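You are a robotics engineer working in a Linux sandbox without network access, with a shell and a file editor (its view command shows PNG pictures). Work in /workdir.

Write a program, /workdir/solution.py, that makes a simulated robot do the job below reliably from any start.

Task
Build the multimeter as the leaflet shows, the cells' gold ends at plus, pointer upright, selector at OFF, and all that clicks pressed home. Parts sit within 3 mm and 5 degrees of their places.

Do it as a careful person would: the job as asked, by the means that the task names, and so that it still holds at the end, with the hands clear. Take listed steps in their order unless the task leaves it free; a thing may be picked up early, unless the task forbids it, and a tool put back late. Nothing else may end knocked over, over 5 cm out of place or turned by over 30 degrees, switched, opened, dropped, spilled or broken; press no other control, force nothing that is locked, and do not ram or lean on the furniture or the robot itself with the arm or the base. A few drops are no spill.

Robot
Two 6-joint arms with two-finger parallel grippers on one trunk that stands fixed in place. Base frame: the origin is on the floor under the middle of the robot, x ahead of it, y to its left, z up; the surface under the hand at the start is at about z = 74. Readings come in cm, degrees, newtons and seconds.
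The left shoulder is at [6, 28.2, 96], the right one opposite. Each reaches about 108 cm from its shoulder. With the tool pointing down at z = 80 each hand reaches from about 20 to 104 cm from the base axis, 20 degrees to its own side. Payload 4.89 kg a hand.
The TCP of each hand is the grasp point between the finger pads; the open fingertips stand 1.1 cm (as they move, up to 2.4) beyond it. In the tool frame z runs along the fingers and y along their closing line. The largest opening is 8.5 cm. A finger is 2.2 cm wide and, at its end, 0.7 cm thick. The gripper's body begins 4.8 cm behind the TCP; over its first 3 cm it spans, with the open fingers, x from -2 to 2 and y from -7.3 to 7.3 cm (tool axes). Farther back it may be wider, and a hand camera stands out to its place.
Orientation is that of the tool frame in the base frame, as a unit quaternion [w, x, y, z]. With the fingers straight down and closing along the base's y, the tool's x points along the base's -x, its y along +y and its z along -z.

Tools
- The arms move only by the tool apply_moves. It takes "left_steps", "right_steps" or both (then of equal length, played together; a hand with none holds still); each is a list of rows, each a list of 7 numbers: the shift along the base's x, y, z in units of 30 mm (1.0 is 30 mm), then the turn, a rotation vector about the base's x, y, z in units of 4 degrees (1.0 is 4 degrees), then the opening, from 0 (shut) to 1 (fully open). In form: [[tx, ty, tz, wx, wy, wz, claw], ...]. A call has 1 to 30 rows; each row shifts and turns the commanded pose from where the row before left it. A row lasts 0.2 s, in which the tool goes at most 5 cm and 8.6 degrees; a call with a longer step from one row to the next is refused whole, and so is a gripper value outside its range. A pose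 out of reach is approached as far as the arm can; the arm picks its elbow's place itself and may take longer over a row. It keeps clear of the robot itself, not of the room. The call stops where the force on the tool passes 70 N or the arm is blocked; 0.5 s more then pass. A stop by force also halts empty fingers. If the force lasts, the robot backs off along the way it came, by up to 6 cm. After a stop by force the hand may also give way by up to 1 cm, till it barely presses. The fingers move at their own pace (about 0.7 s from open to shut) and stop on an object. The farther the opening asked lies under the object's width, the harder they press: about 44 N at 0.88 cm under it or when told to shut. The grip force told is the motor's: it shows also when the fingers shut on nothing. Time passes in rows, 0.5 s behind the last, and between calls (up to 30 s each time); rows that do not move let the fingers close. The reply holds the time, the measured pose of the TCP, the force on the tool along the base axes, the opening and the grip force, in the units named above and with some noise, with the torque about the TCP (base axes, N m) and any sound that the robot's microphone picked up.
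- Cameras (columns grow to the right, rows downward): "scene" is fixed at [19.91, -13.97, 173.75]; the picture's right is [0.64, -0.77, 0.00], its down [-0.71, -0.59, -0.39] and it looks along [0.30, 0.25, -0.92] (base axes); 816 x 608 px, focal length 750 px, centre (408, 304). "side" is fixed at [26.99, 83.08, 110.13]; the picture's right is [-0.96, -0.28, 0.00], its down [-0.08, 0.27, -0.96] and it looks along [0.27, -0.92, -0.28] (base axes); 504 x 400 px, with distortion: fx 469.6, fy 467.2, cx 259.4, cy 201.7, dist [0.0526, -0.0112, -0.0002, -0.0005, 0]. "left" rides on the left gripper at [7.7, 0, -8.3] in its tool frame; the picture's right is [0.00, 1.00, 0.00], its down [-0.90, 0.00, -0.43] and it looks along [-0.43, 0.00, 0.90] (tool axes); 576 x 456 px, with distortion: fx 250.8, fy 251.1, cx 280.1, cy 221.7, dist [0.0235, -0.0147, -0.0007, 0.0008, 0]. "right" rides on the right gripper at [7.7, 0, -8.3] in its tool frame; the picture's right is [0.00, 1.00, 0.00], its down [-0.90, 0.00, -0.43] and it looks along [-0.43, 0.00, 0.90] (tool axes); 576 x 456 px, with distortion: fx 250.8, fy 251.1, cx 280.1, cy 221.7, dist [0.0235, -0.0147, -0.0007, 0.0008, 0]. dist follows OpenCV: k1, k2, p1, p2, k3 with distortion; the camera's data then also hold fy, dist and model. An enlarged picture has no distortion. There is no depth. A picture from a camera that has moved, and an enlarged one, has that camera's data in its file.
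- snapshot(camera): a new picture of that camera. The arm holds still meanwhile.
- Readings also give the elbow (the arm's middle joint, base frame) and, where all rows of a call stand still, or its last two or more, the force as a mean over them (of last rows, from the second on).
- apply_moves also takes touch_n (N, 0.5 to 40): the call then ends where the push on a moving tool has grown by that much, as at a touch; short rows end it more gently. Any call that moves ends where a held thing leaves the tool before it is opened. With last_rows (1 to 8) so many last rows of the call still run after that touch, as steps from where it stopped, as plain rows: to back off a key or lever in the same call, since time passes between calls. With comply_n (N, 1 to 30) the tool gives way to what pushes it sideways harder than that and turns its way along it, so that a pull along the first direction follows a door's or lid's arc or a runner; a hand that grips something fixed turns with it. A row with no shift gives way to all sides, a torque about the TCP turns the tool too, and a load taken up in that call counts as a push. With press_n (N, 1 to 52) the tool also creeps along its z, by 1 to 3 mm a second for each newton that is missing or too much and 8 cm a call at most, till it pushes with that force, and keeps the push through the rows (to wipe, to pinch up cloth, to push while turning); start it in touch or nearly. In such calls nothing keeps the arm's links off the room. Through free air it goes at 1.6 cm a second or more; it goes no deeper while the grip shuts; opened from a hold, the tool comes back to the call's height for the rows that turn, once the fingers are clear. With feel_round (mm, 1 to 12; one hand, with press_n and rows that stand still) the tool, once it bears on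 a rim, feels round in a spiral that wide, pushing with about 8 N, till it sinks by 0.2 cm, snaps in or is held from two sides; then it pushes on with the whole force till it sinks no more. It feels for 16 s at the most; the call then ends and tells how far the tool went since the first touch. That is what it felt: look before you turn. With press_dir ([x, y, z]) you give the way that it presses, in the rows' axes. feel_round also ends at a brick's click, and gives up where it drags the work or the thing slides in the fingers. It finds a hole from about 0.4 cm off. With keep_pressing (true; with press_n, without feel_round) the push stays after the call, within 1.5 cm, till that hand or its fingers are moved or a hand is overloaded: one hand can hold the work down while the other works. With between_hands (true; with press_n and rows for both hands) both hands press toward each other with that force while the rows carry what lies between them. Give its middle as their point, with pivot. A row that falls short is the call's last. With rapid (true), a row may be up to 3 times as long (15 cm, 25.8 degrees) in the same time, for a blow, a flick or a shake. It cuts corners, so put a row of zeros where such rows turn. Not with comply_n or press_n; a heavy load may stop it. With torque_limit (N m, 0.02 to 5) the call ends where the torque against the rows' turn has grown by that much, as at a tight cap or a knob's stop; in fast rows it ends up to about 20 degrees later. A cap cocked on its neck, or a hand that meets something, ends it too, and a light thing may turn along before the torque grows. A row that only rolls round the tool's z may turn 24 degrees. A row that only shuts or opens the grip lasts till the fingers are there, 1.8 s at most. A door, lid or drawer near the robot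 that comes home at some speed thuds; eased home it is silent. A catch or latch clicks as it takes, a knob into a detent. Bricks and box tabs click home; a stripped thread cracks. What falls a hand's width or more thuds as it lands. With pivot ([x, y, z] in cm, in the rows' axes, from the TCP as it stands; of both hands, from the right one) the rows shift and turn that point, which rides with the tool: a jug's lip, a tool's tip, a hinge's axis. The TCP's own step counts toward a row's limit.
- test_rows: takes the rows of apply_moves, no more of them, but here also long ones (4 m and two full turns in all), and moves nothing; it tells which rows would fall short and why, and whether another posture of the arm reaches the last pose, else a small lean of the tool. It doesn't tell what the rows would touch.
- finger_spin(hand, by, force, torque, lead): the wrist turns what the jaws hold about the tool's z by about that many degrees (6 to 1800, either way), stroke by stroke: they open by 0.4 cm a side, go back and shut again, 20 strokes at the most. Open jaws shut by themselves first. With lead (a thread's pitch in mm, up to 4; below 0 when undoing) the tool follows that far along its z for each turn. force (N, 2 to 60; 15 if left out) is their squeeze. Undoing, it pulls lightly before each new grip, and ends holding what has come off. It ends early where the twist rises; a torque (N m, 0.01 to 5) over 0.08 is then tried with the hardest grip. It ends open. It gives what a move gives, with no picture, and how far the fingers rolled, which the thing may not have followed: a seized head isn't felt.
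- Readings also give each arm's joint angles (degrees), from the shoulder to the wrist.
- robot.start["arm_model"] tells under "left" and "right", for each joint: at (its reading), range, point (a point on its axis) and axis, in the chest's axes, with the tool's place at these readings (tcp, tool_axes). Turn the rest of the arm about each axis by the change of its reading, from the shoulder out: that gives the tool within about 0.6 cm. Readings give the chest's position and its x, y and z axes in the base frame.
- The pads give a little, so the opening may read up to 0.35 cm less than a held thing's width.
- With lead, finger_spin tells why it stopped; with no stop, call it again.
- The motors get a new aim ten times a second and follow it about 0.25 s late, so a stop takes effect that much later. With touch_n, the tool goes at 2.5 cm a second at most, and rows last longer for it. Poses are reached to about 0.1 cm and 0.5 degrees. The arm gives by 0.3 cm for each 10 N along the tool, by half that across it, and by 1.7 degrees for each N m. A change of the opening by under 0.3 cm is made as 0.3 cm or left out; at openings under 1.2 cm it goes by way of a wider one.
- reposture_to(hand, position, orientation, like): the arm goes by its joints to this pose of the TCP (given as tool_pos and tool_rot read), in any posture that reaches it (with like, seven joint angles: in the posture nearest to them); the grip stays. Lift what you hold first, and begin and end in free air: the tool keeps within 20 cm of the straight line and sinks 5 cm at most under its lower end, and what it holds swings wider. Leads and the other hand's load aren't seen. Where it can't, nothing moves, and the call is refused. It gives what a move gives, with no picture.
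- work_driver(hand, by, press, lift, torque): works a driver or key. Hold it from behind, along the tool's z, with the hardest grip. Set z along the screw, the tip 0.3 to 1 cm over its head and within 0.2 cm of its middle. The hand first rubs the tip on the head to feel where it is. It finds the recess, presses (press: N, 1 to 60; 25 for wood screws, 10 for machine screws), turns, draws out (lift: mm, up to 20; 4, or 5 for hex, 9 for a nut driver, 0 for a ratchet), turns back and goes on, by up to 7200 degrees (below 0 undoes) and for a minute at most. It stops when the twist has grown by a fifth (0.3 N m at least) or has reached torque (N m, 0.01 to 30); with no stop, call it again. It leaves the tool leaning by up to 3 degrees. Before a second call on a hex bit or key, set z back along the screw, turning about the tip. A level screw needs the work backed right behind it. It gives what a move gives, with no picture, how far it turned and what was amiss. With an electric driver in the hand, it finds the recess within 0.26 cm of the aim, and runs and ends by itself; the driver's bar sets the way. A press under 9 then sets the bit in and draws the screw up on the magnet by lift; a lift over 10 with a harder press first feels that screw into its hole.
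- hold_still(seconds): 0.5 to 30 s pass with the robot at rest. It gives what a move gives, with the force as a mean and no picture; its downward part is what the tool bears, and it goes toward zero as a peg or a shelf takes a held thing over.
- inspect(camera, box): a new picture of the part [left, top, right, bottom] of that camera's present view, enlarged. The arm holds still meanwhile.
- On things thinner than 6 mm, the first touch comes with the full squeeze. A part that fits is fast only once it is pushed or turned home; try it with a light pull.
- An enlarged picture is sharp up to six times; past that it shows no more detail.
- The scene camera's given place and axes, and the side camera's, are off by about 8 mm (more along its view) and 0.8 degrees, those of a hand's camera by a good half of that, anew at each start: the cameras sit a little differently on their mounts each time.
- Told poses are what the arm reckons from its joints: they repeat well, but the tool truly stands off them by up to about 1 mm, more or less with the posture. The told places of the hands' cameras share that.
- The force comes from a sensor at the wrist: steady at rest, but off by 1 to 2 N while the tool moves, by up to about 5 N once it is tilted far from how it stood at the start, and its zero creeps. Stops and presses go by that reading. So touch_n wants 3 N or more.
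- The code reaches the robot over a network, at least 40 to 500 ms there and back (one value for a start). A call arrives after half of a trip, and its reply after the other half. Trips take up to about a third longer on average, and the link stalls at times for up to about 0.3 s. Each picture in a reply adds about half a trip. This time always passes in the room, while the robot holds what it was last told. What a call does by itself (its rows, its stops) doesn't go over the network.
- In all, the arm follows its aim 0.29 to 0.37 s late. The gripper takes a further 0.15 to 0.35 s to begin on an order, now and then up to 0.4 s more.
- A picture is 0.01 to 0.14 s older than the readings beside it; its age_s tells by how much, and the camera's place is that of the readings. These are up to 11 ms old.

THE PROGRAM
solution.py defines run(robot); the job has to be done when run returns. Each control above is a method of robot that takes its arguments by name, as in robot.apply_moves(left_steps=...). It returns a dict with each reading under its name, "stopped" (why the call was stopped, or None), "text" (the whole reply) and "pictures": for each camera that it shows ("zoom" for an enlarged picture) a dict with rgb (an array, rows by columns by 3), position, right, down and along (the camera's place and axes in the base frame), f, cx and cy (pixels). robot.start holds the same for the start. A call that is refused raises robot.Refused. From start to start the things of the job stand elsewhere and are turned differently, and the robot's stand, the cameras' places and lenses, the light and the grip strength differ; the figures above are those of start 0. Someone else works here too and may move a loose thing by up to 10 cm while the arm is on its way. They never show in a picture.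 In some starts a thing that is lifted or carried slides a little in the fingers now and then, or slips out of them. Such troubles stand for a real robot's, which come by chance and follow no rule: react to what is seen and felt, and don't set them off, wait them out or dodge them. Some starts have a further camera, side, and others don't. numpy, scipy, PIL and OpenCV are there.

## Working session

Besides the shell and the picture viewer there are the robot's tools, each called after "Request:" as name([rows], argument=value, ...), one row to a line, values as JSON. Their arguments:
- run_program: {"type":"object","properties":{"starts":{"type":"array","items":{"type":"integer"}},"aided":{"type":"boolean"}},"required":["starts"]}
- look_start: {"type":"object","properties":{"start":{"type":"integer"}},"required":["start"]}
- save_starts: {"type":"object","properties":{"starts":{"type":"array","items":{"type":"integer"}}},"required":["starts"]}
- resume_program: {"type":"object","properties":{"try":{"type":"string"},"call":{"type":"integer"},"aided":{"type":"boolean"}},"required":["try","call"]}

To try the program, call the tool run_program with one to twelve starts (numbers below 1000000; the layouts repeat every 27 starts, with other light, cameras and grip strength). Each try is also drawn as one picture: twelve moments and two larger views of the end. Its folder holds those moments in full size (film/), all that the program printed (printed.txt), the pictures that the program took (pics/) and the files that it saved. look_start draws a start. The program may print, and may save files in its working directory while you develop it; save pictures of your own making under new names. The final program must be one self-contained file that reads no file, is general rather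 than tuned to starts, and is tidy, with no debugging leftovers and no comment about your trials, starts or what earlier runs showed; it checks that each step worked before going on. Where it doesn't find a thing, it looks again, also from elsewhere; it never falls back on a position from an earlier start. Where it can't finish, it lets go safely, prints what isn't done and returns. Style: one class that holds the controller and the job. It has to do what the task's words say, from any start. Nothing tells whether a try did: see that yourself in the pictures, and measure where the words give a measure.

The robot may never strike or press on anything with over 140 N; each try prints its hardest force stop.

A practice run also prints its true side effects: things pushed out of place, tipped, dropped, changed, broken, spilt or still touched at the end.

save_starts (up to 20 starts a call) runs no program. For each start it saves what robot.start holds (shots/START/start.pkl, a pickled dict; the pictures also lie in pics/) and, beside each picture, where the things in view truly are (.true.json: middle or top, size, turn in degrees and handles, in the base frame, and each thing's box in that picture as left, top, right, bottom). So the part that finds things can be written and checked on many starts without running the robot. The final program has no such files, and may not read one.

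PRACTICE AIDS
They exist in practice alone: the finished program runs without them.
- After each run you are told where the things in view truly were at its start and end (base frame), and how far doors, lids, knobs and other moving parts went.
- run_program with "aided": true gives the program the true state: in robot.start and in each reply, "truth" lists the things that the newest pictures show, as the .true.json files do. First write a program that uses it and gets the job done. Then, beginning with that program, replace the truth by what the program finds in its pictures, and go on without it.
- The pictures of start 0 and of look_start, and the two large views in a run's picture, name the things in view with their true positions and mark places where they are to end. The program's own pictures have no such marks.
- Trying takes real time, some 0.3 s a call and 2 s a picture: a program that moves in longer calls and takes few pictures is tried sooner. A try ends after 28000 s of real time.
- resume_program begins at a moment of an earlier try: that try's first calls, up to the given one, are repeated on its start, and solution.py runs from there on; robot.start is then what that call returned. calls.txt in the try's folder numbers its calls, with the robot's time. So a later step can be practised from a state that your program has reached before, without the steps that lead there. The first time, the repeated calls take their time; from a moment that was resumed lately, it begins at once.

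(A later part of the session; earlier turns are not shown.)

```bash
cd /workdir; sed -n 1,330p src/f_job.py
```

```text
# ---------------------------------------------------------------- the job

def seat(place, entry, engaged, top, straddle=0.0, closing=Y, axes=np.eye(3), clicks=True):
    """A part's place in the case. It first meets the meter at the height entry over that, and has
    found its way in below the height engaged. It is pressed at top, the fingers apart by straddle."""
    return Record(pose=frame(place, axes), entry=entry, engaged=engaged, top=np.add(place, top),
                  straddle=straddle, closing=closing, clicks=clicks)


ALONG_X = turn(Y, 90)
# The leaflet's steps, in order.
SEATS = dict(
    first_cell=seat((-2.68, -6.85, 1.42), 1.3, 0.6, (0, 0, 0.72), axes=ALONG_X),
    second_cell=seat((2.72, -6.85, 1.42), 1.3, 0.6, (0, 0, 0.72), axes=ALONG_X),
    movement=seat((0, 4.6, 0.4), 0.55, 0.4, (0, 0, 1.6), 1.3, X),
    battery=seat((0, -4.5, 0.4), 0.65, 0.45, (0, 0, 2.6)),
    board=seat((0, 0, 1.2), 0.75, 0.52, (-0.3, 0, 0.31), 1.3),
    trimmer=seat((2.7, 0, 1.5), 0.4, 0.28, (0, 0, 2.98)),
    buzzer=seat((-3.1, -1.0, 1.5), 0.4, 0.28, (0, 0, 1.4)),
    fuse=seat((-3.45, 1.2, 2.2), 0.4, 0.5, (0, 0, 0.28), axes=ALONG_X),
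    rotor=seat((-0.3, 0, 1.5), 3.0, 2.5, (0, 0, 1.2), 1.3),
    scale=seat((0, 5.6, 2.2), 0.9, 0.45, (0, 0.7, 0.25)),
    pointer=seat((0, 4.2, 2.45), 0.65, 0.45, (0, 0, 0.9)),
    panel=seat((0, 0, 0.4), 4.1, 0.4, (0, 0, 3.2), 2.0),
    window=seat((0, 5.55, 0.4), 3.3, 0.4, (0, 0, 4.38), 4.3),
    cover=seat((0, -5.55, 0.4), 3.3, 0.4, (0, 0, 4.3)),
    red_jack=seat((4.6, 1.3, 2.9), 0.7, 0.5, (0, 0, 1.9)),
    black_jack=seat((4.6, -1.3, 2.9), 0.7, 0.5, (0, 0, 1.9)),
    wheel=seat((2.7, 0, 3.6), 0.9, 0.6, (0, 0, 1.4)),
    selector=seat((-0.3, 0, 3.6), 0.9, 0.6, (0, 0, 2.12)))
SIDES = ('left', 'right')
DOWN = turn(Y, 180)


def other(side):
    return SIDES[side == 'left']


def rows_along(start, poses, opening, pace):
    rows = []
    for pose in poses:
        shift, spin = pose[:3, 3] - start[:3, 3], rotation_vector(pose[:3, :3] @ start[:3, :3].T)
        count = int(np.ceil(max(np.linalg.norm(shift) / pace, np.linalg.norm(spin) / 8, 0.1)))
        rows += [[*(shift / 3 / count), *(spin / 4 / count), opening]] * count
        start = pose
    return rows


def camera_pose(picture):
    axes = np.array([picture[key] for key in ('right', 'down', 'along')]).T
    return frame(picture['position'], Rotation.from_matrix(axes).as_matrix())


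def over(point, height, yaw=0):
    """The pose of a downward tool whose camera stands this high over the point."""
    axes = turn(Z, yaw) @ DOWN
    return frame(point + height * Z - axes @ CAMERA, axes)


def upright(pose, height):
    return frame((*pose[:2, 3], height), swing(pose[:3, 2], Z) @ pose[:3, :3])


def nearest_equivalent(kind, goal, pose):
    """Of the poses that are as good as the goal, the one closest to the given pose."""
    goals = goal @ symmetries(kind)
    goal = goals[np.argmax(np.sum(goals[:, :3, :3] * pose[:3, :3], (1, 2)))]
    if FOLDS.get(kind, 1) > 4:
        return shifted(turned(pose, swing(pose[:3, 2], goal[:3, 2]), pose[:3, 3]), (goal - pose)[:3, 3])
    return goal


def drawn_back(tool, width, kind, pose):
    """The tool moved up, with the pads sliding past the part, till the fingertips are clear of it."""
    way = Z - tool[2, 1] * tool[:3, 1]
    rise = carry(pose, SHAPES[kind].skin)[:, 2].max() + 1.7 - carry(tool, tip_reach(width) * Z)[2]
    return shifted(tool, rise / way[2] * way)


class MeterBuilder:
    """Finds the kit's parts with the hand cameras and fits them one by one. While one hand sets a
    part in, the other one looks on from the side. A step that goes wrong raises a RuntimeError."""

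    def __init__(self, robot):
        self.robot, self.readings = robot, robot.start
        self.hands = {}
        for side in SIDES:
            picture = robot.start['pictures'][side]
            self.hands[side] = Record(
                chain=arm_chain(robot.start, side), camera=inverse(self.tool(side)) @ camera_pose(picture),
                mount=np.eye(4), focal=picture['f'], centre=np.array([picture['cx'], picture['cy']]),
                size=np.array(picture['rgb'].shape[1::-1]), tint=None, opening=1.0, load=None)
        self.bench = self.leaflet = None
        self.models, self.parts, self.seated, self.clicked = dict(SHAPES), {}, [], False

    # ------------------------------------------------------------ readings and what is known of the room

    def tool(self, side):
        return tool_pose(self.readings, side)

    def width(self, side):
        return float(np.clip(self.readings[side + '_width'], 0, FULL_WIDTH))

    def gripping(self, side):
        return self.readings[side + '_finger_force'] > 6

    def held_pose(self, side):
        return self.tool(side) @ inverse(self.hands[side].load.hold)

    def arm(self, side):
        chain = self.hands[side].chain
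        return posture(chain, np.array(self.readings[side + '_joint angles'])[chain.real])

    def gripper(self, side):
        return placed(stack(gripper_solids(self.width(side))), self.tool(side))

    def arm_solids(self, side):
        return joined([self.gripper(side), placed(stack([camera_solid()]), self.tool(side)), limbs(self.arm(side))])

    def solids(self, *without):
        return joined([room_solids(self.bench, self.leaflet)] + [
            placed(self.models[kind].solids, pose) for kind, pose in self.parts.items() if kind not in without])

    def middle(self, kind):
        return carry(self.parts[kind], self.models[kind].middle)

    def side_of(self, point):
        return SIDES[int(carry(inverse(self.bench), point)[0] > 0)]

    def seat_of(self, kind):
        return self.parts['case'] @ SEATS[kind].pose

    def misfit(self, kind, pose):
        """How far a part with this pose is from sitting in its place."""
        goal = nearest_equivalent(kind, self.seat_of(kind), pose)
        shift, spin = (pose - goal)[:3, 3], rotation_vector(pose[:3, :3] @ goal[:3, :3].T)
        return Record(aside=np.linalg.norm(shift[:2]), height=shift[2], lean=np.linalg.norm(spin[:2]), yaw=abs(spin[2]))

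    # ------------------------------------------------------------ moving

    def play(self, rows, **options):
        """Plays rows for one or both hands. Tells why the robot stopped early, if it did."""
        length = max(len(some) for some in rows.values())
        steps = {side + '_steps': np.array(some + [[0] * 6 + some[-1][6:]] * (length - len(some)), float).tolist()
                 for side, some in rows.items()}
        for first in range(0, length, 30):
            self.readings = self.robot.apply_moves(**{key: some[first:first + 30] for key, some in steps.items()}, **options)
            self.clicked |= any(sound in line for line in self.readings['text'].splitlines()
                                if line.startswith('heard') for sound in ('snap', 'click'))
            if any(self.hands[side].load and not self.gripping(side) for side in rows):
                raise RuntimeError('the part left the fingers')
            if self.readings['stopped']:
                return self.readings['stopped']
        return None

    def follow(self, paths, pace=4.5):
        stop = self.play({side: rows_along(self.tool(side), poses, self.hands[side].opening, pace)
                          for side, poses in paths.items()})
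        if stop:
            raise RuntimeError(stop)

    def rise(self, side, height):
        self.follow({side: [shifted(self.tool(side), height * Z)]}, 0.6)

    def stay(self, side, rows=1, **options):
        self.play({side: [[0] * 6 + [self.hands[side].opening]] * rows}, **options)

    def set_width(self, side, width):
        self.hands[side].opening = float(np.clip(width / FULL_WIDTH, 0, 1))
        self.stay(side)

    def push(self, side, force, **options):
        self.stay(side, 5, press_n=force, press_dir=[0, 0, -1], **options)

    def lower(self, side, goal, gentle=0.0):
        """Goes straight down to the goal, the last stretch slowly, and tells how far short it stopped.
        Only a second stop at the same place shows for sure that something is in the way."""
        opening, short = self.hands[side].opening, np.inf
        while True:
            back = (self.tool(side) - goal)[:3, 3]
            brink = shifted(goal, unit(back) * min(gentle, np.linalg.norm(back)))
            rows = rows_along(self.tool(side), [brink], opening, 0.5) + rows_along(brink, [goal], opening, 0.1)
            if not self.play({side: rows}, touch_n=5):
                return 0.0
            before, short = short, (self.tool(side) - goal)[2, 3]
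            if before - short < 0.08:
                return short

    def route(self, side, goal):
        """The lowest free way to the goal: up, across and down."""
        hand, start, here = self.hands[side], self.tool(side), self.arm(side)
        there = posture_for(hand.chain, goal)
        if there is None:
            return None
        count = 2 + int(max(np.linalg.norm((goal - start)[:2, 3]) / 3, np.abs(there.angles - here.angles).max() / 15))
        shares = np.linspace(0, 1, count)
        headings = [posture(hand.chain, here.angles + share * (there.angles - here.angles)).tool[:3, :3] for share in shares]
        headings[0], headings[-1] = start[:3, :3], goal[:3, :3]
        partner = self.arm_solids(other(side))
        solids = joined([self.solids(hand.load and hand.load.kind), partner])
        solids, width = chosen(solids, ~solids.flat), (self.width(side) + hand.opening * FULL_WIDTH) / 2
        cargo = carry(inverse(hand.load.hold), SHAPES[hand.load.kind].skin[::3]) if hand.load else np.zeros((1, 3))

        def free(poses, solids):
            arm = here
            for pose in poses:
                arm = posture_for(hand.chain, pose, arm.angles)
                if not arm or clearance(arm, width, 0, solids, 0.9) < 0 or gaps(solids, carry(pose, cargo)).min() < 0.9:
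                    return False
            return True

        for rise in (0, 1, 2, 3.5, 5.5, 8, 12, 17, 23):
            height = max(start[2, 3], goal[2, 3]) + rise
            across = [frame((*(start + share * (goal - start))[:2, 3], height), axes) for share, axes in zip(shares, headings)]
            legs = [[shifted(end, lift * Z) for lift in np.arange(4, height - end[2, 3], 4)] for end in (start, goal)]
            if free(across, solids) and all(free(leg, partner) for leg in legs):
                return across[:1] + across + across[-1:] + [goal]
        return None

    def travel(self, side, goals):
        """Moves a hand to the first of the goals to which there is a free way, and tells which that is."""
        for goal in goals:
            path = self.route(side, goal)
            if path:
                self.follow({side: path}, 2.0 if self.hands[side].load else 4.5)
                return goal
        raise RuntimeError(f'no free way for the {side} hand')

    def park(self, side):
        places = [frame(carry(self.bench, (x * PAIR[side == 'right'], -5, z)), DOWN) for x, z in ((42, 27), (36, 36))]
        if all(np.linalg.norm((self.tool(side) - place)[:3, 3]) > 2 for place in places):
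            self.travel(side, places)

    # ------------------------------------------------------------ looking

    def picture(self, side, corners):
        hand = self.hands[side]
        shot = self.robot.inspect(camera=side, box=[int(round(v)) for v in corners])['pictures']['zoom']
        view = Record(side=side, pose=camera_pose(shot) @ hand.mount, focal=shot['f'], centre=np.array([shot['cx'], shot['cy']]),
                      image=cv2.GaussianBlur(shot['rgb'].astype('f4'), (0, 0), 0.8),
                      hand=joined([self.gripper(side), self.arm_solids(other(side))]))
        if hand.tint is not None:
            view.white = mat_colour(view, hand.tint)
        return view

    def look(self, side, point, half):
        """An enlarged picture that shows about so far on each side of the point."""
        hand = self.hands[side]
        whole = Record(pose=self.tool(side) @ hand.camera @ hand.mount, focal=hand.focal, centre=hand.centre)
        depth = (point - whole.pose[:3, 3]) @ whole.pose[:3, 2]
        extent = hand.size / 2 * np.clip(half * hand.focal / depth / (hand.size[1] / 2), 1 / 6, 0.99)
        middle = np.clip(pixels(whole, point), extent, hand.size - extent)
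        return self.picture(side, [*(middle - extent), *(middle + extent)])

    def look_twice(self, kind, half):
        """Pictures of a part's place from straight above and from the side where most of it shows."""
        point, skin = self.middle(kind), carry(self.parts[kind], self.models[kind].skin[::5])
        side, screens = self.side_of(point), nearby(self.solids(kind), point, half + 6)
        self.park(other(side))
        self.hands[side].opening = 1.0

        def hidden(shift):
            eye = point + shift + 20 * Z
            return round(8 * np.mean(depths(screens, eye, skin + 0.2 * Z - eye).min(0) < 1))

        outward = PAIR[side == 'left'] * Y
        self.travel(side, [over(point + shift, 20) for shift in sorted((12 * outward, -12 * outward, -11 * X), key=hidden)])
        aslant = self.look(side, point, half)
        self.travel(side, [over(point, height, yaw) for height in (20, 25) for yaw in (0, 50, -50)])
        return [self.look(side, point, half), aslant]

    def survey(self, height=33, yaw=75):
        """Pictures of the whole bench from above, half of them with the hands turned round."""
        views = []
        for x, y, way in ((-28, -13, -1), (-9, -13, -1), (-9, 5, 1), (-28, 5, 1)):
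            paths = {}
            for side, beside in zip(SIDES, (0, 37)):
                goal = over(carry(self.bench, (x + beside, y, 0)), height, way * yaw)
                turning = np.trace(goal[:3, :3] @ self.tool(side)[:3, :3].T) < 1
                paths[side] = [frame((goal + self.tool(side))[:3, 3] / 2, DOWN)] * bool(turning) + [goal]
            self.follow(paths)
            views += [self.picture(side, (148, 0, 412, 208)) for side in SIDES]
        return views

    # ------------------------------------------------------------ getting to know the bench

    def calibrate(self):
        """Finds how each camera sits, from the finger pads, and then the mat and the leaflet."""
        self.follow({side: [shifted(self.tool(side), (116 - self.tool(side)[2, 3]) * Z), frame((44, y, 118), DOWN)]
                     for side, y in zip(SIDES, (22, -22))})
        pad_views = {side: [] for side in SIDES}
        for opening, corners in ((0.3, (205, 225, 355, 343)), (1.0, (140, 215, 420, 390))):
            self.play({side: [[0] * 6 + [opening]] for side in SIDES})
            for side in SIDES:
                view = self.picture(side, corners)
                view.marks = [body(shape(pad_solids(self.width(side)), 0.1), self.tool(side))]
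                pad_views[side].append(view)
        for side, hand in self.hands.items():
            hand.mount = mount_from_pads(pad_views[side])
            for view in pad_views[side]:
                view.pose = view.pose @ hand.mount
        views = [self.picture(side, (60, 0, 500, 340)) for side in SIDES]
        self.bench = find_mat(views)
        self.leaflet = find_leaflet(views, self.bench)
        for view in views:
            self.hands[view.side].tint = mat_tint([view], self.bench)
        return pad_views['left'] + pad_views['right']

    def identify(self, views, groups):
        """Finds those parts of these groups whose places aren't known."""
        for kinds in groups:
            models = {kind: self.models[kind] for kind in kinds if kind not in [*self.parts, *self.seated]}
            for kind, fit in tell_apart(models, views, self.bench, self.solids()).items() if models else ():
                self.parts[kind] = fit.pose
                if kind == 'case' and not self.seated:
                    self.parts[kind] = max((fit.pose, fit.pose @ frame(axes=turn(Z, 180))), key=lambda pose: lettering(pose, views))

    def feel_mat(self, side, clutter):
        """The height of the mat, felt with the fingertips at a bare spot."""
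        spot = free_spot(self.bench, joined([self.solids(), clutter]), carry(self.bench, (20 * PAIR[side == 'right'], -5, 0)))
        self.hands[side].opening = 0.15
        self.travel(side, [frame(spot + 5 * Z, DOWN)])
        self.lower(side, frame(spot + (tip_reach(self.width(side)) - 0.8) * Z, DOWN), 1.6)
        height = self.tool(side)[2, 3] - tip_reach(self.width(side))
        self.park(side)
        return height

    def tune(self, views):
```

```bash
cd /workdir; sed -n 330,650p src/f_job.py
```

```text
    def tune(self, views):
        """Refines the cameras' mounts together with the bench and the large parts."""
        bodies = [body(self.models[kind], pose, ((0.5, 0.5, 0.1), (0.3, 0.3, 3))) for kind, pose in self.parts.items()]
        bodies.append(body(SHAPES['bench'], self.bench, ((0.5, 0.5, 0.002), (0.01, 0.01, 1))))
        rigs = {side: rig([view for view in views if view.side == side], (0.3, 0.6)) for side in SIDES}
        adjust(bodies, list(rigs.values()), (0.4, 0.3) + FINE)
        self.bench = upright(bodies[-1].pose, self.bench[2, 3])
        self.parts = {kind: thing.pose for kind, thing in zip(self.parts, bodies)}
        for side, hand in self.hands.items():
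            hand.mount = hand.mount @ rigs[side].offset
        for view in views:
            view.pose = view.pose @ rigs[view.side].offset

    def get_ready(self):
        pad_views = self.calibrate()
        views = self.survey()
        bench = body(SHAPES['bench'], self.bench, ((1, 1, 0.05), (0.05, 0.05, 2)))
        adjust([bench], [rig(views)], (0.8, 0.5, 0.3, 0.2))
        self.bench = bench.pose
        self.identify(views, LOOKALIKES[:4])
        clutter = unexplained(views, self.bench, self.solids())
        self.park('right')
        self.bench = upright(self.bench, np.mean([self.feel_mat(side, clutter) for side in SIDES]))
        if 'case' in self.parts:
            self.parts['case'] = upright(self.parts['case'], self.bench[2, 3])
        self.tune(views + pad_views)
        self.identify(views, LOOKALIKES)

    # ------------------------------------------------------------ finding a part

    def take_stock(self, height, yaw):
        """Surveys the bench anew, and seeks all that is no longer where it was."""
        for side in SIDES:
            self.hands[side].opening = 1.0
            self.park(side)
        views = self.survey(height, yaw)
        for kind, pose in list(self.parts.items()):
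            fit = rate(self.models[kind], pose, views, self.solids(kind))
            if fit.merit < 0.55:
                del self.parts[kind]
            elif np.linalg.norm(middle_of(fit) - self.middle(kind)) > 0.2:
                self.parts[kind] = fit.pose
        self.identify(views, LOOKALIKES)

    def look_closely(self, kind, slack):
        """Seeks a part within so far of its supposed place. Gives the pictures if it is there."""
        model, point = self.models[kind], self.middle(kind)
        views, known = self.look_twice(kind, model.radius + 3 + slack), self.solids(kind)
        fits = [rate(model, self.parts[kind], views, known), recognise(model, RESTS[kind], point, views, known, slack)]
        fit = right_way_round(settle(max(filter(None, fits), key=lambda fit: fit.merit), views, known), views, known)
        if fit.merit < 0.45:
            return None
        self.parts[kind] = fit.pose
        self.refit_neighbours(kind, views)
        return views

    def refit_neighbours(self, kind, views):
        point, reach = self.middle(kind), self.models[kind].radius + 2.5
        for name, pose in self.parts.items():
            if name not in (kind, 'case') and len(nearby(placed(self.models[name].solids, pose), point, reach).half):
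                fit = body(self.models[name], pose, ((0.2, 0.2, 0.05), (0.1, 0.1, 2)))
                adjust([fit], [rig(views)], (0.2,) + FINE, nearby(self.solids(name), point, reach + 6))
                if fit.match > 0.5 and fit.count > 60:
                    self.parts[name] = fit.pose

    def locate(self, kind):
        """Makes sure of a part's pose with close pictures, searching ever more widely for it."""
        for stock, slack in ((None, 0.5), (None, 4), ((33, 75), 0.5), ((40, 105), 0.5)):
            if stock:
                self.parts.pop(kind, None)
                self.take_stock(*stock)
            views = kind in self.parts and 'case' in self.parts and self.look_closely(kind, slack)
            if views:
                return views
        raise RuntimeError('the part was not found')

    # ------------------------------------------------------------ taking a part and putting it down

    def plan(self, kind):
        """A transfer that brings the part to its seat or, failing that, nearer to lying as it has to."""
        model, pose, goal = SHAPES[kind], self.parts[kind], self.seat_of(kind)
        solids, chains = self.solids(kind), {side: hand.chain for side, hand in self.hands.items()}
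        up, pinned = goal[2, :3], kind.endswith('jack')
        tilt = min(angle_between(same[2, :3], up) for same in pose @ symmetries(kind))

        def seats(_):
            lifts = [lift for lift in (0, 0.15, 0.3) if lift < SEATS[kind].entry - 0.15]
            poses = np.array([shifted(same, lift * Z) for lift in lifts for same in goal @ symmetries(kind)])
            return poses, np.repeat(2 * np.array(lifts), len(poses) // len(lifts)), 2.0

        def rests(grasp):
            closing, stand = grasp.axes[:, 1], swing(up, Z)
            ways = [(stand @ turn(closing, a), 0.012 * abs(a)) for a in (0, -12, 12, -24, 24) if not pinned]
            ways += [(stand @ turn(closing, a), 1.5) for a in (-105, -90, 90, 105) if tilt > 110 or pinned]
            ways += [(swing(pose[2, :3], Z), 3.0)] * (not pinned)
            poses = np.array([rests_at(model, spot, axes) for axes, _ in ways])
            return poses.reshape(-1, 4, 4), np.repeat([cost for _, cost in ways], poses.shape[1]), 1.0

        plan = plan_transfer(kind, pose, seats, solids, chains) if tilt < 55 or pinned else None
        if plan:
            return Record(**vars(plan), final=True)
        spot = free_spot(self.bench, solids, self.middle(kind))
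        plan = plan_transfer(kind, pose, rests, solids, chains)
        if plan is None:
            raise RuntimeError('no grip was found')
        return Record(**vars(plan), final=False)

    def pick(self, kind, plan, views):
        side, model, hand = plan.side, SHAPES[kind], self.hands[plan.side]
        screens = nearby(self.solids(kind), self.middle(kind), model.radius + 16)
        spare = next((spare for spare in (0.6, 0.45, 0.3)
                      if clearance(plan.take.arm, plan.width, spare, screens) > min(plan.take.gap, 0.25) - 0.05), SPARE)
        self.park(other(side))
        hand.opening = (plan.width + 2 * spare) / FULL_WIDTH
        self.travel(side, [drawn_back(plan.take.part @ plan.hold, plan.width, kind, plan.take.part)])
        view = self.look(side, self.middle(kind), model.radius + 1.5)
        thing, still_there = (body(model, plan.take.part, ((0.2, 0.2, 0.1), (1, 1, 5))) for _ in range(2))
        adjust([still_there], [rig([view])], FINE, screens)
        if still_there.count > 25 and still_there.match < 0.3:
            raise RuntimeError('the part is not where it was')
        adjust([thing], [rig([view])] + [rig([earlier], (0.03, 0.1)) for earlier in views], FINE, screens)
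        self.parts[kind], goal = thing.pose, thing.pose @ plan.hold
        self.follow({side: [drawn_back(goal, plan.width, kind, thing.pose)]})
        short = self.lower(side, goal, 0.6)
        if short > 0.3:
            raise RuntimeError('something is in the way of the fingers')
        if short:
            self.rise(side, 0.12)
        self.set_width(side, plan.width - 0.4)
        if not self.gripping(side) or abs(self.width(side) - plan.width + 0.05) > 0.3:
            raise RuntimeError('the fingers did not close on the part')
        missed = (inverse(goal) @ self.tool(side))[:3, 3] * (1, 0, 1)
        hand.load = Record(kind=kind, hold=plan.hold @ frame(missed), width=plan.width, origin=thing.pose)
        self.rise(side, 2.0)

    def release(self, side):
        """Opens the fingers a little and draws them up."""
        hand, load = self.hands[side], self.hands[side].load
        self.parts[load.kind], hand.load = self.held_pose(side), None
        self.set_width(side, load.width + 2 * SPARE)
        self.follow({side: [drawn_back(self.tool(side), load.width, load.kind, self.parts[load.kind])]}, 0.6)

    def put_down(self, side, pose):
        goal = pose @ self.hands[side].load.hold
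        self.travel(side, [shifted(goal, 2 * Z)])
        self.lower(side, shifted(goal, -0.1 * Z), 0.6)
        self.release(side)

    # ------------------------------------------------------------ setting a part in

    def watch(self, side, kind):
        """Brings the free hand to where its camera sees the held part from another direction."""
        model, helper, pose = SHAPES[kind], other(side), self.held_pose(side)
        point, outward = carry(pose, model.middle), PAIR[helper == 'left']
        first = unit(carry(self.tool(side), CAMERA) - point)
        screens = joined([self.solids(kind), self.arm_solids(side)])
        screens = chosen(screens, ~screens.flat)

        def worth(way):
            eye = Record(pose=frame(point + 33 * way, swing(Z, -way)), focal=1, centre=np.full(2, 50), image=np.zeros((99, 99)))
            shown = len(outline(model, pose, eye, screens).points) / len(model.edges.core)
            return (shown + 0.02) * np.linalg.norm(np.cross(way, first))

        def stances():
            ways = [turn(Z, bearing * outward) @ turn(Y, -slope) @ X for bearing in range(20, 141, 15) for slope in (28, 40, 55)]
            for way, roll in itertools.product(sorted(ways, key=worth, reverse=True), (0, 60, -60, 110, -110)):
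                sideways = unit(np.cross(Z, way))
                axes = np.array([np.cross(sideways, -way), sideways, -way]).T @ turn(Z, roll)
                arm = posture_for(self.hands[helper].chain, frame(point + 33 * way - axes @ CAMERA, axes))
                if arm and clearance(arm, FULL_WIDTH, 0, screens) > 3:
                    yield arm.tool

        self.hands[helper].opening = 1.0
        self.travel(helper, stances())

    def sight(self, side, kind, thing):
        """Fits a part and the meter to both hands' pictures, in the frame of the working hand's camera."""
        views = [self.look(hand, middle_of(thing), thing.model.radius + 2.5) for hand in (side, other(side))]
        meter = body(self.models['case'], upright(self.parts['case'], self.bench[2, 3]), ((0.3, 0.3, 0.05), (0.1, 0.1, 1)))
        meter, thing = fit_together(meter, thing, views)
        if meter.match < 0.3:
            del self.parts['case']
            raise RuntimeError('the case is not where it was')
        self.parts['case'] = meter.pose
        if thing.match < 0.25:
            raise RuntimeError('the part is not where it should be')
        return thing.pose, views

    def align(self, side, height):
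        """Brings the held part right over its seat, at this height."""
        load = self.hands[side].load
        for _ in range(5):
            tool, model = self.tool(side), SHAPES[load.kind]
            pose = self.sight(side, load.kind, body(model, self.held_pose(side), ((0.2, 0.1, 0.2), (1.5, 6, 1.5)), tool[:3, :3]))[0]
            load.hold = inverse(pose) @ tool
            goal = nearest_equivalent(load.kind, self.seat_of(load.kind), pose)
            self.follow({side: [shifted(goal, height * Z) @ load.hold]}, 0.5)
            if np.linalg.norm((carry(goal, model.skin) - carry(pose, model.skin))[:, :2], axis=1).max() < 0.08:
                break
        return goal

    def insert(self, kind, plan):
        """Sets the held part into its seat and lets go. Gives pictures of how it then sits."""
        side, load, place = plan.side, self.hands[plan.side].load, SEATS[kind]
        goal = nearest_equivalent(kind, self.seat_of(kind), plan.put.part)
        lift = (plan.put.part - goal)[2, 3]
        self.travel(side, [shifted(goal, (place.entry + 2.2) * Z) @ load.hold])
        if self.lower(side, shifted(goal, (place.entry + 0.6) * Z) @ load.hold):
            self.rise(side, 0.6)
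        self.watch(side, kind)
        for attempt in range(4):
            goal = self.align(side, place.entry + 0.3)
            if self.lower(side, shifted(goal, (lift - 0.1) * Z) @ load.hold, min(place.entry + 0.3, 1.2)):
                self.push(side, 10, **(dict(feel_round=1 + attempt) if attempt else {}))
            height = self.misfit(kind, self.held_pose(side)).height
            if height < max(place.engaged, lift + 0.1):
                break
            self.rise(side, place.entry + 0.5 - height)
        else:
            raise RuntimeError('the part does not go in')
        self.release(side)
        self.parts[kind], views = self.sight(side, kind, body(SHAPES[kind], self.parts[kind], (0.3, 5)))
        return views

    def engaged(self, kind):
        off = self.misfit(kind, self.parts[kind])
        indicates = kind in ('pointer', 'selector')
        return off.aside < 0.3 and off.height < SEATS[kind].engaged + 0.15 and off.lean < 15 and off.yaw < (3 if indicates else 10)

    def press_home(self, kind, side):
        """Presses on the part with the fingertips, harder and harder till it clicks."""
        place, case = SEATS[kind], self.parts['case']
        spot = carry(case, place.top) + tip_reach(place.straddle) * Z
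        rise = carry(self.parts[kind], SHAPES[kind].skin)[:, 2].max() + 1.3 - carry(case, place.top)[2]
        headings = [upright(case, 0)[:3, :3] @ swing(Y, place.closing) @ turn(Z, yaw) @ DOWN for yaw in (0, 180)]
        headings.sort(key=lambda axes: -np.sum(axes * self.tool(side)[:3, :3]))
        self.set_width(side, place.straddle)
        goal = shifted(self.travel(side, [frame(spot + rise * Z, axes) for axes in headings]), -rise * Z)
        self.lower(side, shifted(goal, -0.4 * Z), 1.0)
        for force in (14, 26, 38, 50):
            self.push(side, force)
            if self.clicked or not place.clicks:
                break
        height = (self.tool(side) - goal)[2, 3]
        self.follow({side: [shifted(goal, rise * Z)]}, 0.6)
        if abs(height) > 0.25:
            raise RuntimeError('the part does not go home')

    # ------------------------------------------------------------ the steps

    def fit(self, kind):
        views = self.locate(kind)
        side = self.side_of(self.middle(kind))
        for _ in range(5):
            if self.engaged(kind):
                break
            plan = self.plan(kind)
            side, self.clicked = plan.side, False
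            self.pick(kind, plan, views)
            if plan.final:
                views = self.insert(kind, plan)
            else:
                self.put_down(side, plan.put.part)
                views = self.locate(kind)
        if not self.engaged(kind):
            raise RuntimeError('the part does not stay in its seat')
        self.press_home(kind, side)
        self.seated.append(kind)
        del self.parts[kind]
        self.models['case'] = merged([(self.models['case'], np.eye(4)), (SHAPES[kind], SEATS[kind].pose)])

    def let_go(self, side):
        """After a mishap: puts back what the hand still holds, and lifts the hand clear."""
        hand, load = self.hands[side], self.hands[side].load
        if load and self.gripping(side):
            self.rise(side, 2.0)
            self.park(other(side))
            self.put_down(side, load.origin)
        elif load:
            self.parts[load.kind] = resting(SHAPES[load.kind], self.held_pose(side), self.solids(load.kind))
            hand.load = None
        elif self.gripping(side):
            self.set_width(side, self.width(side) + 2 * SPARE)
        if self.tool(side)[2, 3] < self.bench[2, 3] + 12:
            self.rise(side, 4.0)

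    def clear_hands(self):
        for side in sorted(SIDES, key=lambda side: not self.hands[side].load):
            self.let_go(side)

    def succeeds(self, step, tries):
        """Tries a step, clearing the hands before each new try."""
        for attempt in range(tries):
            try:
                if attempt:
                    self.clear_hands()
                step()
                return True
            except (RuntimeError, self.robot.Refused) as trouble:
                self.trouble = trouble
        return False

    def withdraw(self):
        self.clear_hands()
        for side in SIDES:
            self.park(side)

    def build(self):
        self.get_ready()
        for kind in SEATS:
            if not self.succeeds(functools.partial(self.fit, kind), 7):
                print(f'Not done, because {self.trouble}:', ', '.join(name for name in SEATS if name not in self.seated))
                break
        self.succeeds(self.withdraw, 3)


def run(robot):
    MeterBuilder(robot).build()
```

```bash
cd /workdir; ls runs | tail -12; ls runs/019*start4 | head -150 | tr '\n' ' '; grep -n "=====\|TROUBLE" runs/019*start4/log.txt | cut -c1-200
```

```text
014_start0
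014_start8
015_start3
016_start3
017_start3
018_start10
018_start14
018_start3
019_start10
019_start15
019_start18
019_start4
0030__survey.pkl 0034_first_cell_close.jpg 0034_first_cell_close.pkl 0036_first_cell_pick.jpg 0036_first_cell_pick.pkl 0045_first_cell_sight.jpg 0045_first_cell_sight.pkl 0048_first_cell_sight.jpg 0048_first_cell_sight.pkl 0056_first_cell_sight.jpg 0056_first_cell_sight.pkl 0065_first_cell_sight.jpg 0065_first_cell_sight.pkl 0070_second_cell_close.jpg 0070_second_cell_close.pkl 0072_second_cell_pick.jpg 0072_second_cell_pick.pkl 0081_second_cell_sight.jpg 0081_second_cell_sight.pkl 0084_second_cell_sight.jpg 0084_second_cell_sight.pkl 0087_second_cell_sight.jpg 0087_second_cell_sight.pkl 0095_second_cell_sight.jpg 0095_second_cell_sight.pkl 0104_second_cell_sight.jpg 0104_second_cell_sight.pkl 0109_movement_close.jpg 0109_movement_close.pkl 0112_movement_pick.jpg 0112_movement_pick.pkl 0125_movement_close.jpg 0125_movement_close.pkl 0127_movement_pick.jpg 0127_movement_pick.pkl 0136_movement_sight.jpg 0136_movement_sight.pkl 0139_movement_sight.jpg 0139_movement_sight.pkl 0142_movement_sight.jpg 0142_movement_sight.pkl 0145_movement_sight.jpg 0145_movement_sight.pkl 0148_movement_sight.jpg 0148_movement_sight.pkl 0154_movement_sight.jpg 0154_movement_sight.pkl 0164_movement_sight.jpg 0164_movement_sight.pkl 0169_battery_close.jpg 0169_battery_close.pkl 0171_battery_pick.jpg 0171_battery_pick.pkl 0180_battery_sight.jpg 0180_battery_sight.pkl 0183_battery_sight.jpg 0183_battery_sight.pkl 0191_battery_sight.jpg 0191_battery_sight.pkl 0203_battery_sight.jpg 0203_battery_sight.pkl 0208_board_close.jpg 0208_board_close.pkl 0210_board_pick.jpg 0210_board_pick.pkl 0219_board_sight.jpg 0219_board_sight.pkl 0222_board_sight.jpg 0222_board_sight.pkl 0225_board_sight.jpg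 0225_board_sight.pkl 0231_board_sight.jpg 0231_board_sight.pkl 0242_board_sight.jpg 0242_board_sight.pkl 0247_trimmer_close.jpg 0247_trimmer_close.pkl 0249_trimmer_pick.jpg 0249_trimmer_pick.pkl 0262_trimmer_close.jpg 0262_trimmer_close.pkl 0264_trimmer_pick.jpg 0264_trimmer_pick.pkl 0276_trimmer_close.jpg 0276_trimmer_close.pkl 0278_trimmer_pick.jpg 0278_trimmer_pick.pkl 0287_trimmer_sight.jpg 0287_trimmer_sight.pkl 0290_trimmer_sight.jpg 0290_trimmer_sight.pkl 0298_trimmer_sight.jpg 0298_trimmer_sight.pkl 0307_trimmer_sight.jpg 0307_trimmer_sight.pkl 0312_buzzer_close.jpg 0312_buzzer_close.pkl 0314_buzzer_pick.jpg 0314_buzzer_pick.pkl 0323_buzzer_sight.jpg 0323_buzzer_sight.pkl 0330_buzzer_sight.jpg 0330_buzzer_sight.pkl 0340_buzzer_sight.jpg 0340_buzzer_sight.pkl 0345_fuse_close.jpg 0345_fuse_close.pkl 0347_fuse_pick.jpg 0347_fuse_pick.pkl 0356_fuse_sight.jpg 0356_fuse_sight.pkl 0359_fuse_sight.jpg 0359_fuse_sight.pkl 0367_fuse_sight.jpg 0367_fuse_sight.pkl 0377_fuse_sight.jpg 0377_fuse_sight.pkl 0382_rotor_close.jpg 0382_rotor_close.pkl 0384_rotor_pick.jpg 0384_rotor_pick.pkl 0393_rotor_sight.jpg 0393_rotor_sight.pkl 0399_rotor_sight.jpg 0399_rotor_sight.pkl 0411_rotor_sight.jpg 0411_rotor_sight.pkl 0416_scale_close.jpg 0416_scale_close.pkl 0418_scale_pick.jpg 0418_scale_pick.pkl 0427_scale_sight.jpg 0427_scale_sight.pkl 0430_scale_sight.jpg 0430_scale_sight.pkl 0433_scale_sight.jpg 0433_scale_sight.pkl 0439_scale_sight.jpg 0439_scale_sight.pkl 0451_scale_sight.jpg 0451_scale_sight.pkl 0456_pointer_close.jpg 0456_pointer_close.pkl 0458_pointer_pick.jpg 0458_pointer_pick.pkl 0467_pointer_sight.jpg 0467_pointer_sight.pkl 0470_pointer_sight.jpg 0470_pointer_sight.pkl 0479_pointer_sight.jpg 8:#30 ===== first_cell t 72.4 cpu 48
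33:#65 ===== second_cell t 184.3 cpu 71
59:#104 ===== movement t 259.2 cpu 79
92:#164 ===== battery t 390.6 cpu 91
123:#203 ===== board t 468.4 cpu 96
150:#242 ===== trimmer t 552.8 cpu 107
194:#307 ===== buzzer t 710.9 cpu 134
217:#340 ===== fuse t 780.4 cpu 140
244:#377 ===== rotor t 865.2 cpu 157
271:#411 ===== scale t 941.1 cpu 163
300:#451 ===== pointer t 1022.9 cpu 173
330:#491 ===== panel t 1108.9 cpu 179
358:#534   TROUBLE panel stopped in row 3 (right hand): the held thing left the tool; the commanded pose is now the measured one ['press_home', 'press_home', 'follow']
359:#535 ===== panel t 1197.2 cpu 190
370:#549 ===== window t 1226.2 cpu 192
413:#614   TROUBLE window stopped in row 3 (right hand): the held thing left the tool; the commanded pose is now the measured one ['press_home', 'press_home', 'follow']
415:#615 ===== window t 1359.8 cpu 211
424:#629 ===== cover t 1388.3 cpu 212
449:#665 ===== red_jack t 1464.7 cpu 221
473:#702 ===== black_jack t 1547.2 cpu 229
478:#708   TROUBLE black_jack stopped in row 20 (right hand): the arm was blocked (forearm on something outside); the commanded pose is now the measured one ['pick', 'travel', 'follow']
479:#708 ===== black_jack t 1572.0 cpu 231
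486:#713   TROUBLE black_jack stopped in row 19 (right hand): the arm was blocked; the commanded pose is now the measured one ['pick', 'travel', 'follow']
487:#713 ===== black_jack t 1587.8 cpu 233
489:#714   TROUBLE black_jack stopped in row 5 (right hand): the arm was blocked; the commanded pose is now the measured one ['locate', 'look_closely', 'look_closely']
490:#714 ===== black_jack t 1591.0 cpu 233
497:#719   TROUBLE black_jack stopped in row 20 (right hand): the arm was blocked (forearm on something outside); the commanded pose is now the measured one ['pick', 'travel', 'follow']
498:#719 ===== black_jack t 1607.1 cpu 235
505:#724   TROUBLE black_jack stopped in row 19 (right hand): the arm was blocked (forearm on something outside); the commanded pose is now the measured one ['pick', 'travel', 'follow']
506:#724 ===== black_jack t 1623.7 cpu 237
513:#729   TROUBLE black_jack stopped in row 20 (right hand): the arm was blocked (forearm on something outside); the commanded pose is now the measured one ['pick', 'travel', 'follow']
514:#729 ===== black_jack t 1640.6 cpu 239
521:#734   TROUBLE black_jack stopped in row 20 (right hand): the arm was blocked (forearm on something outside); the commanded pose is now the measured one ['pick', 'travel', 'follow']
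```

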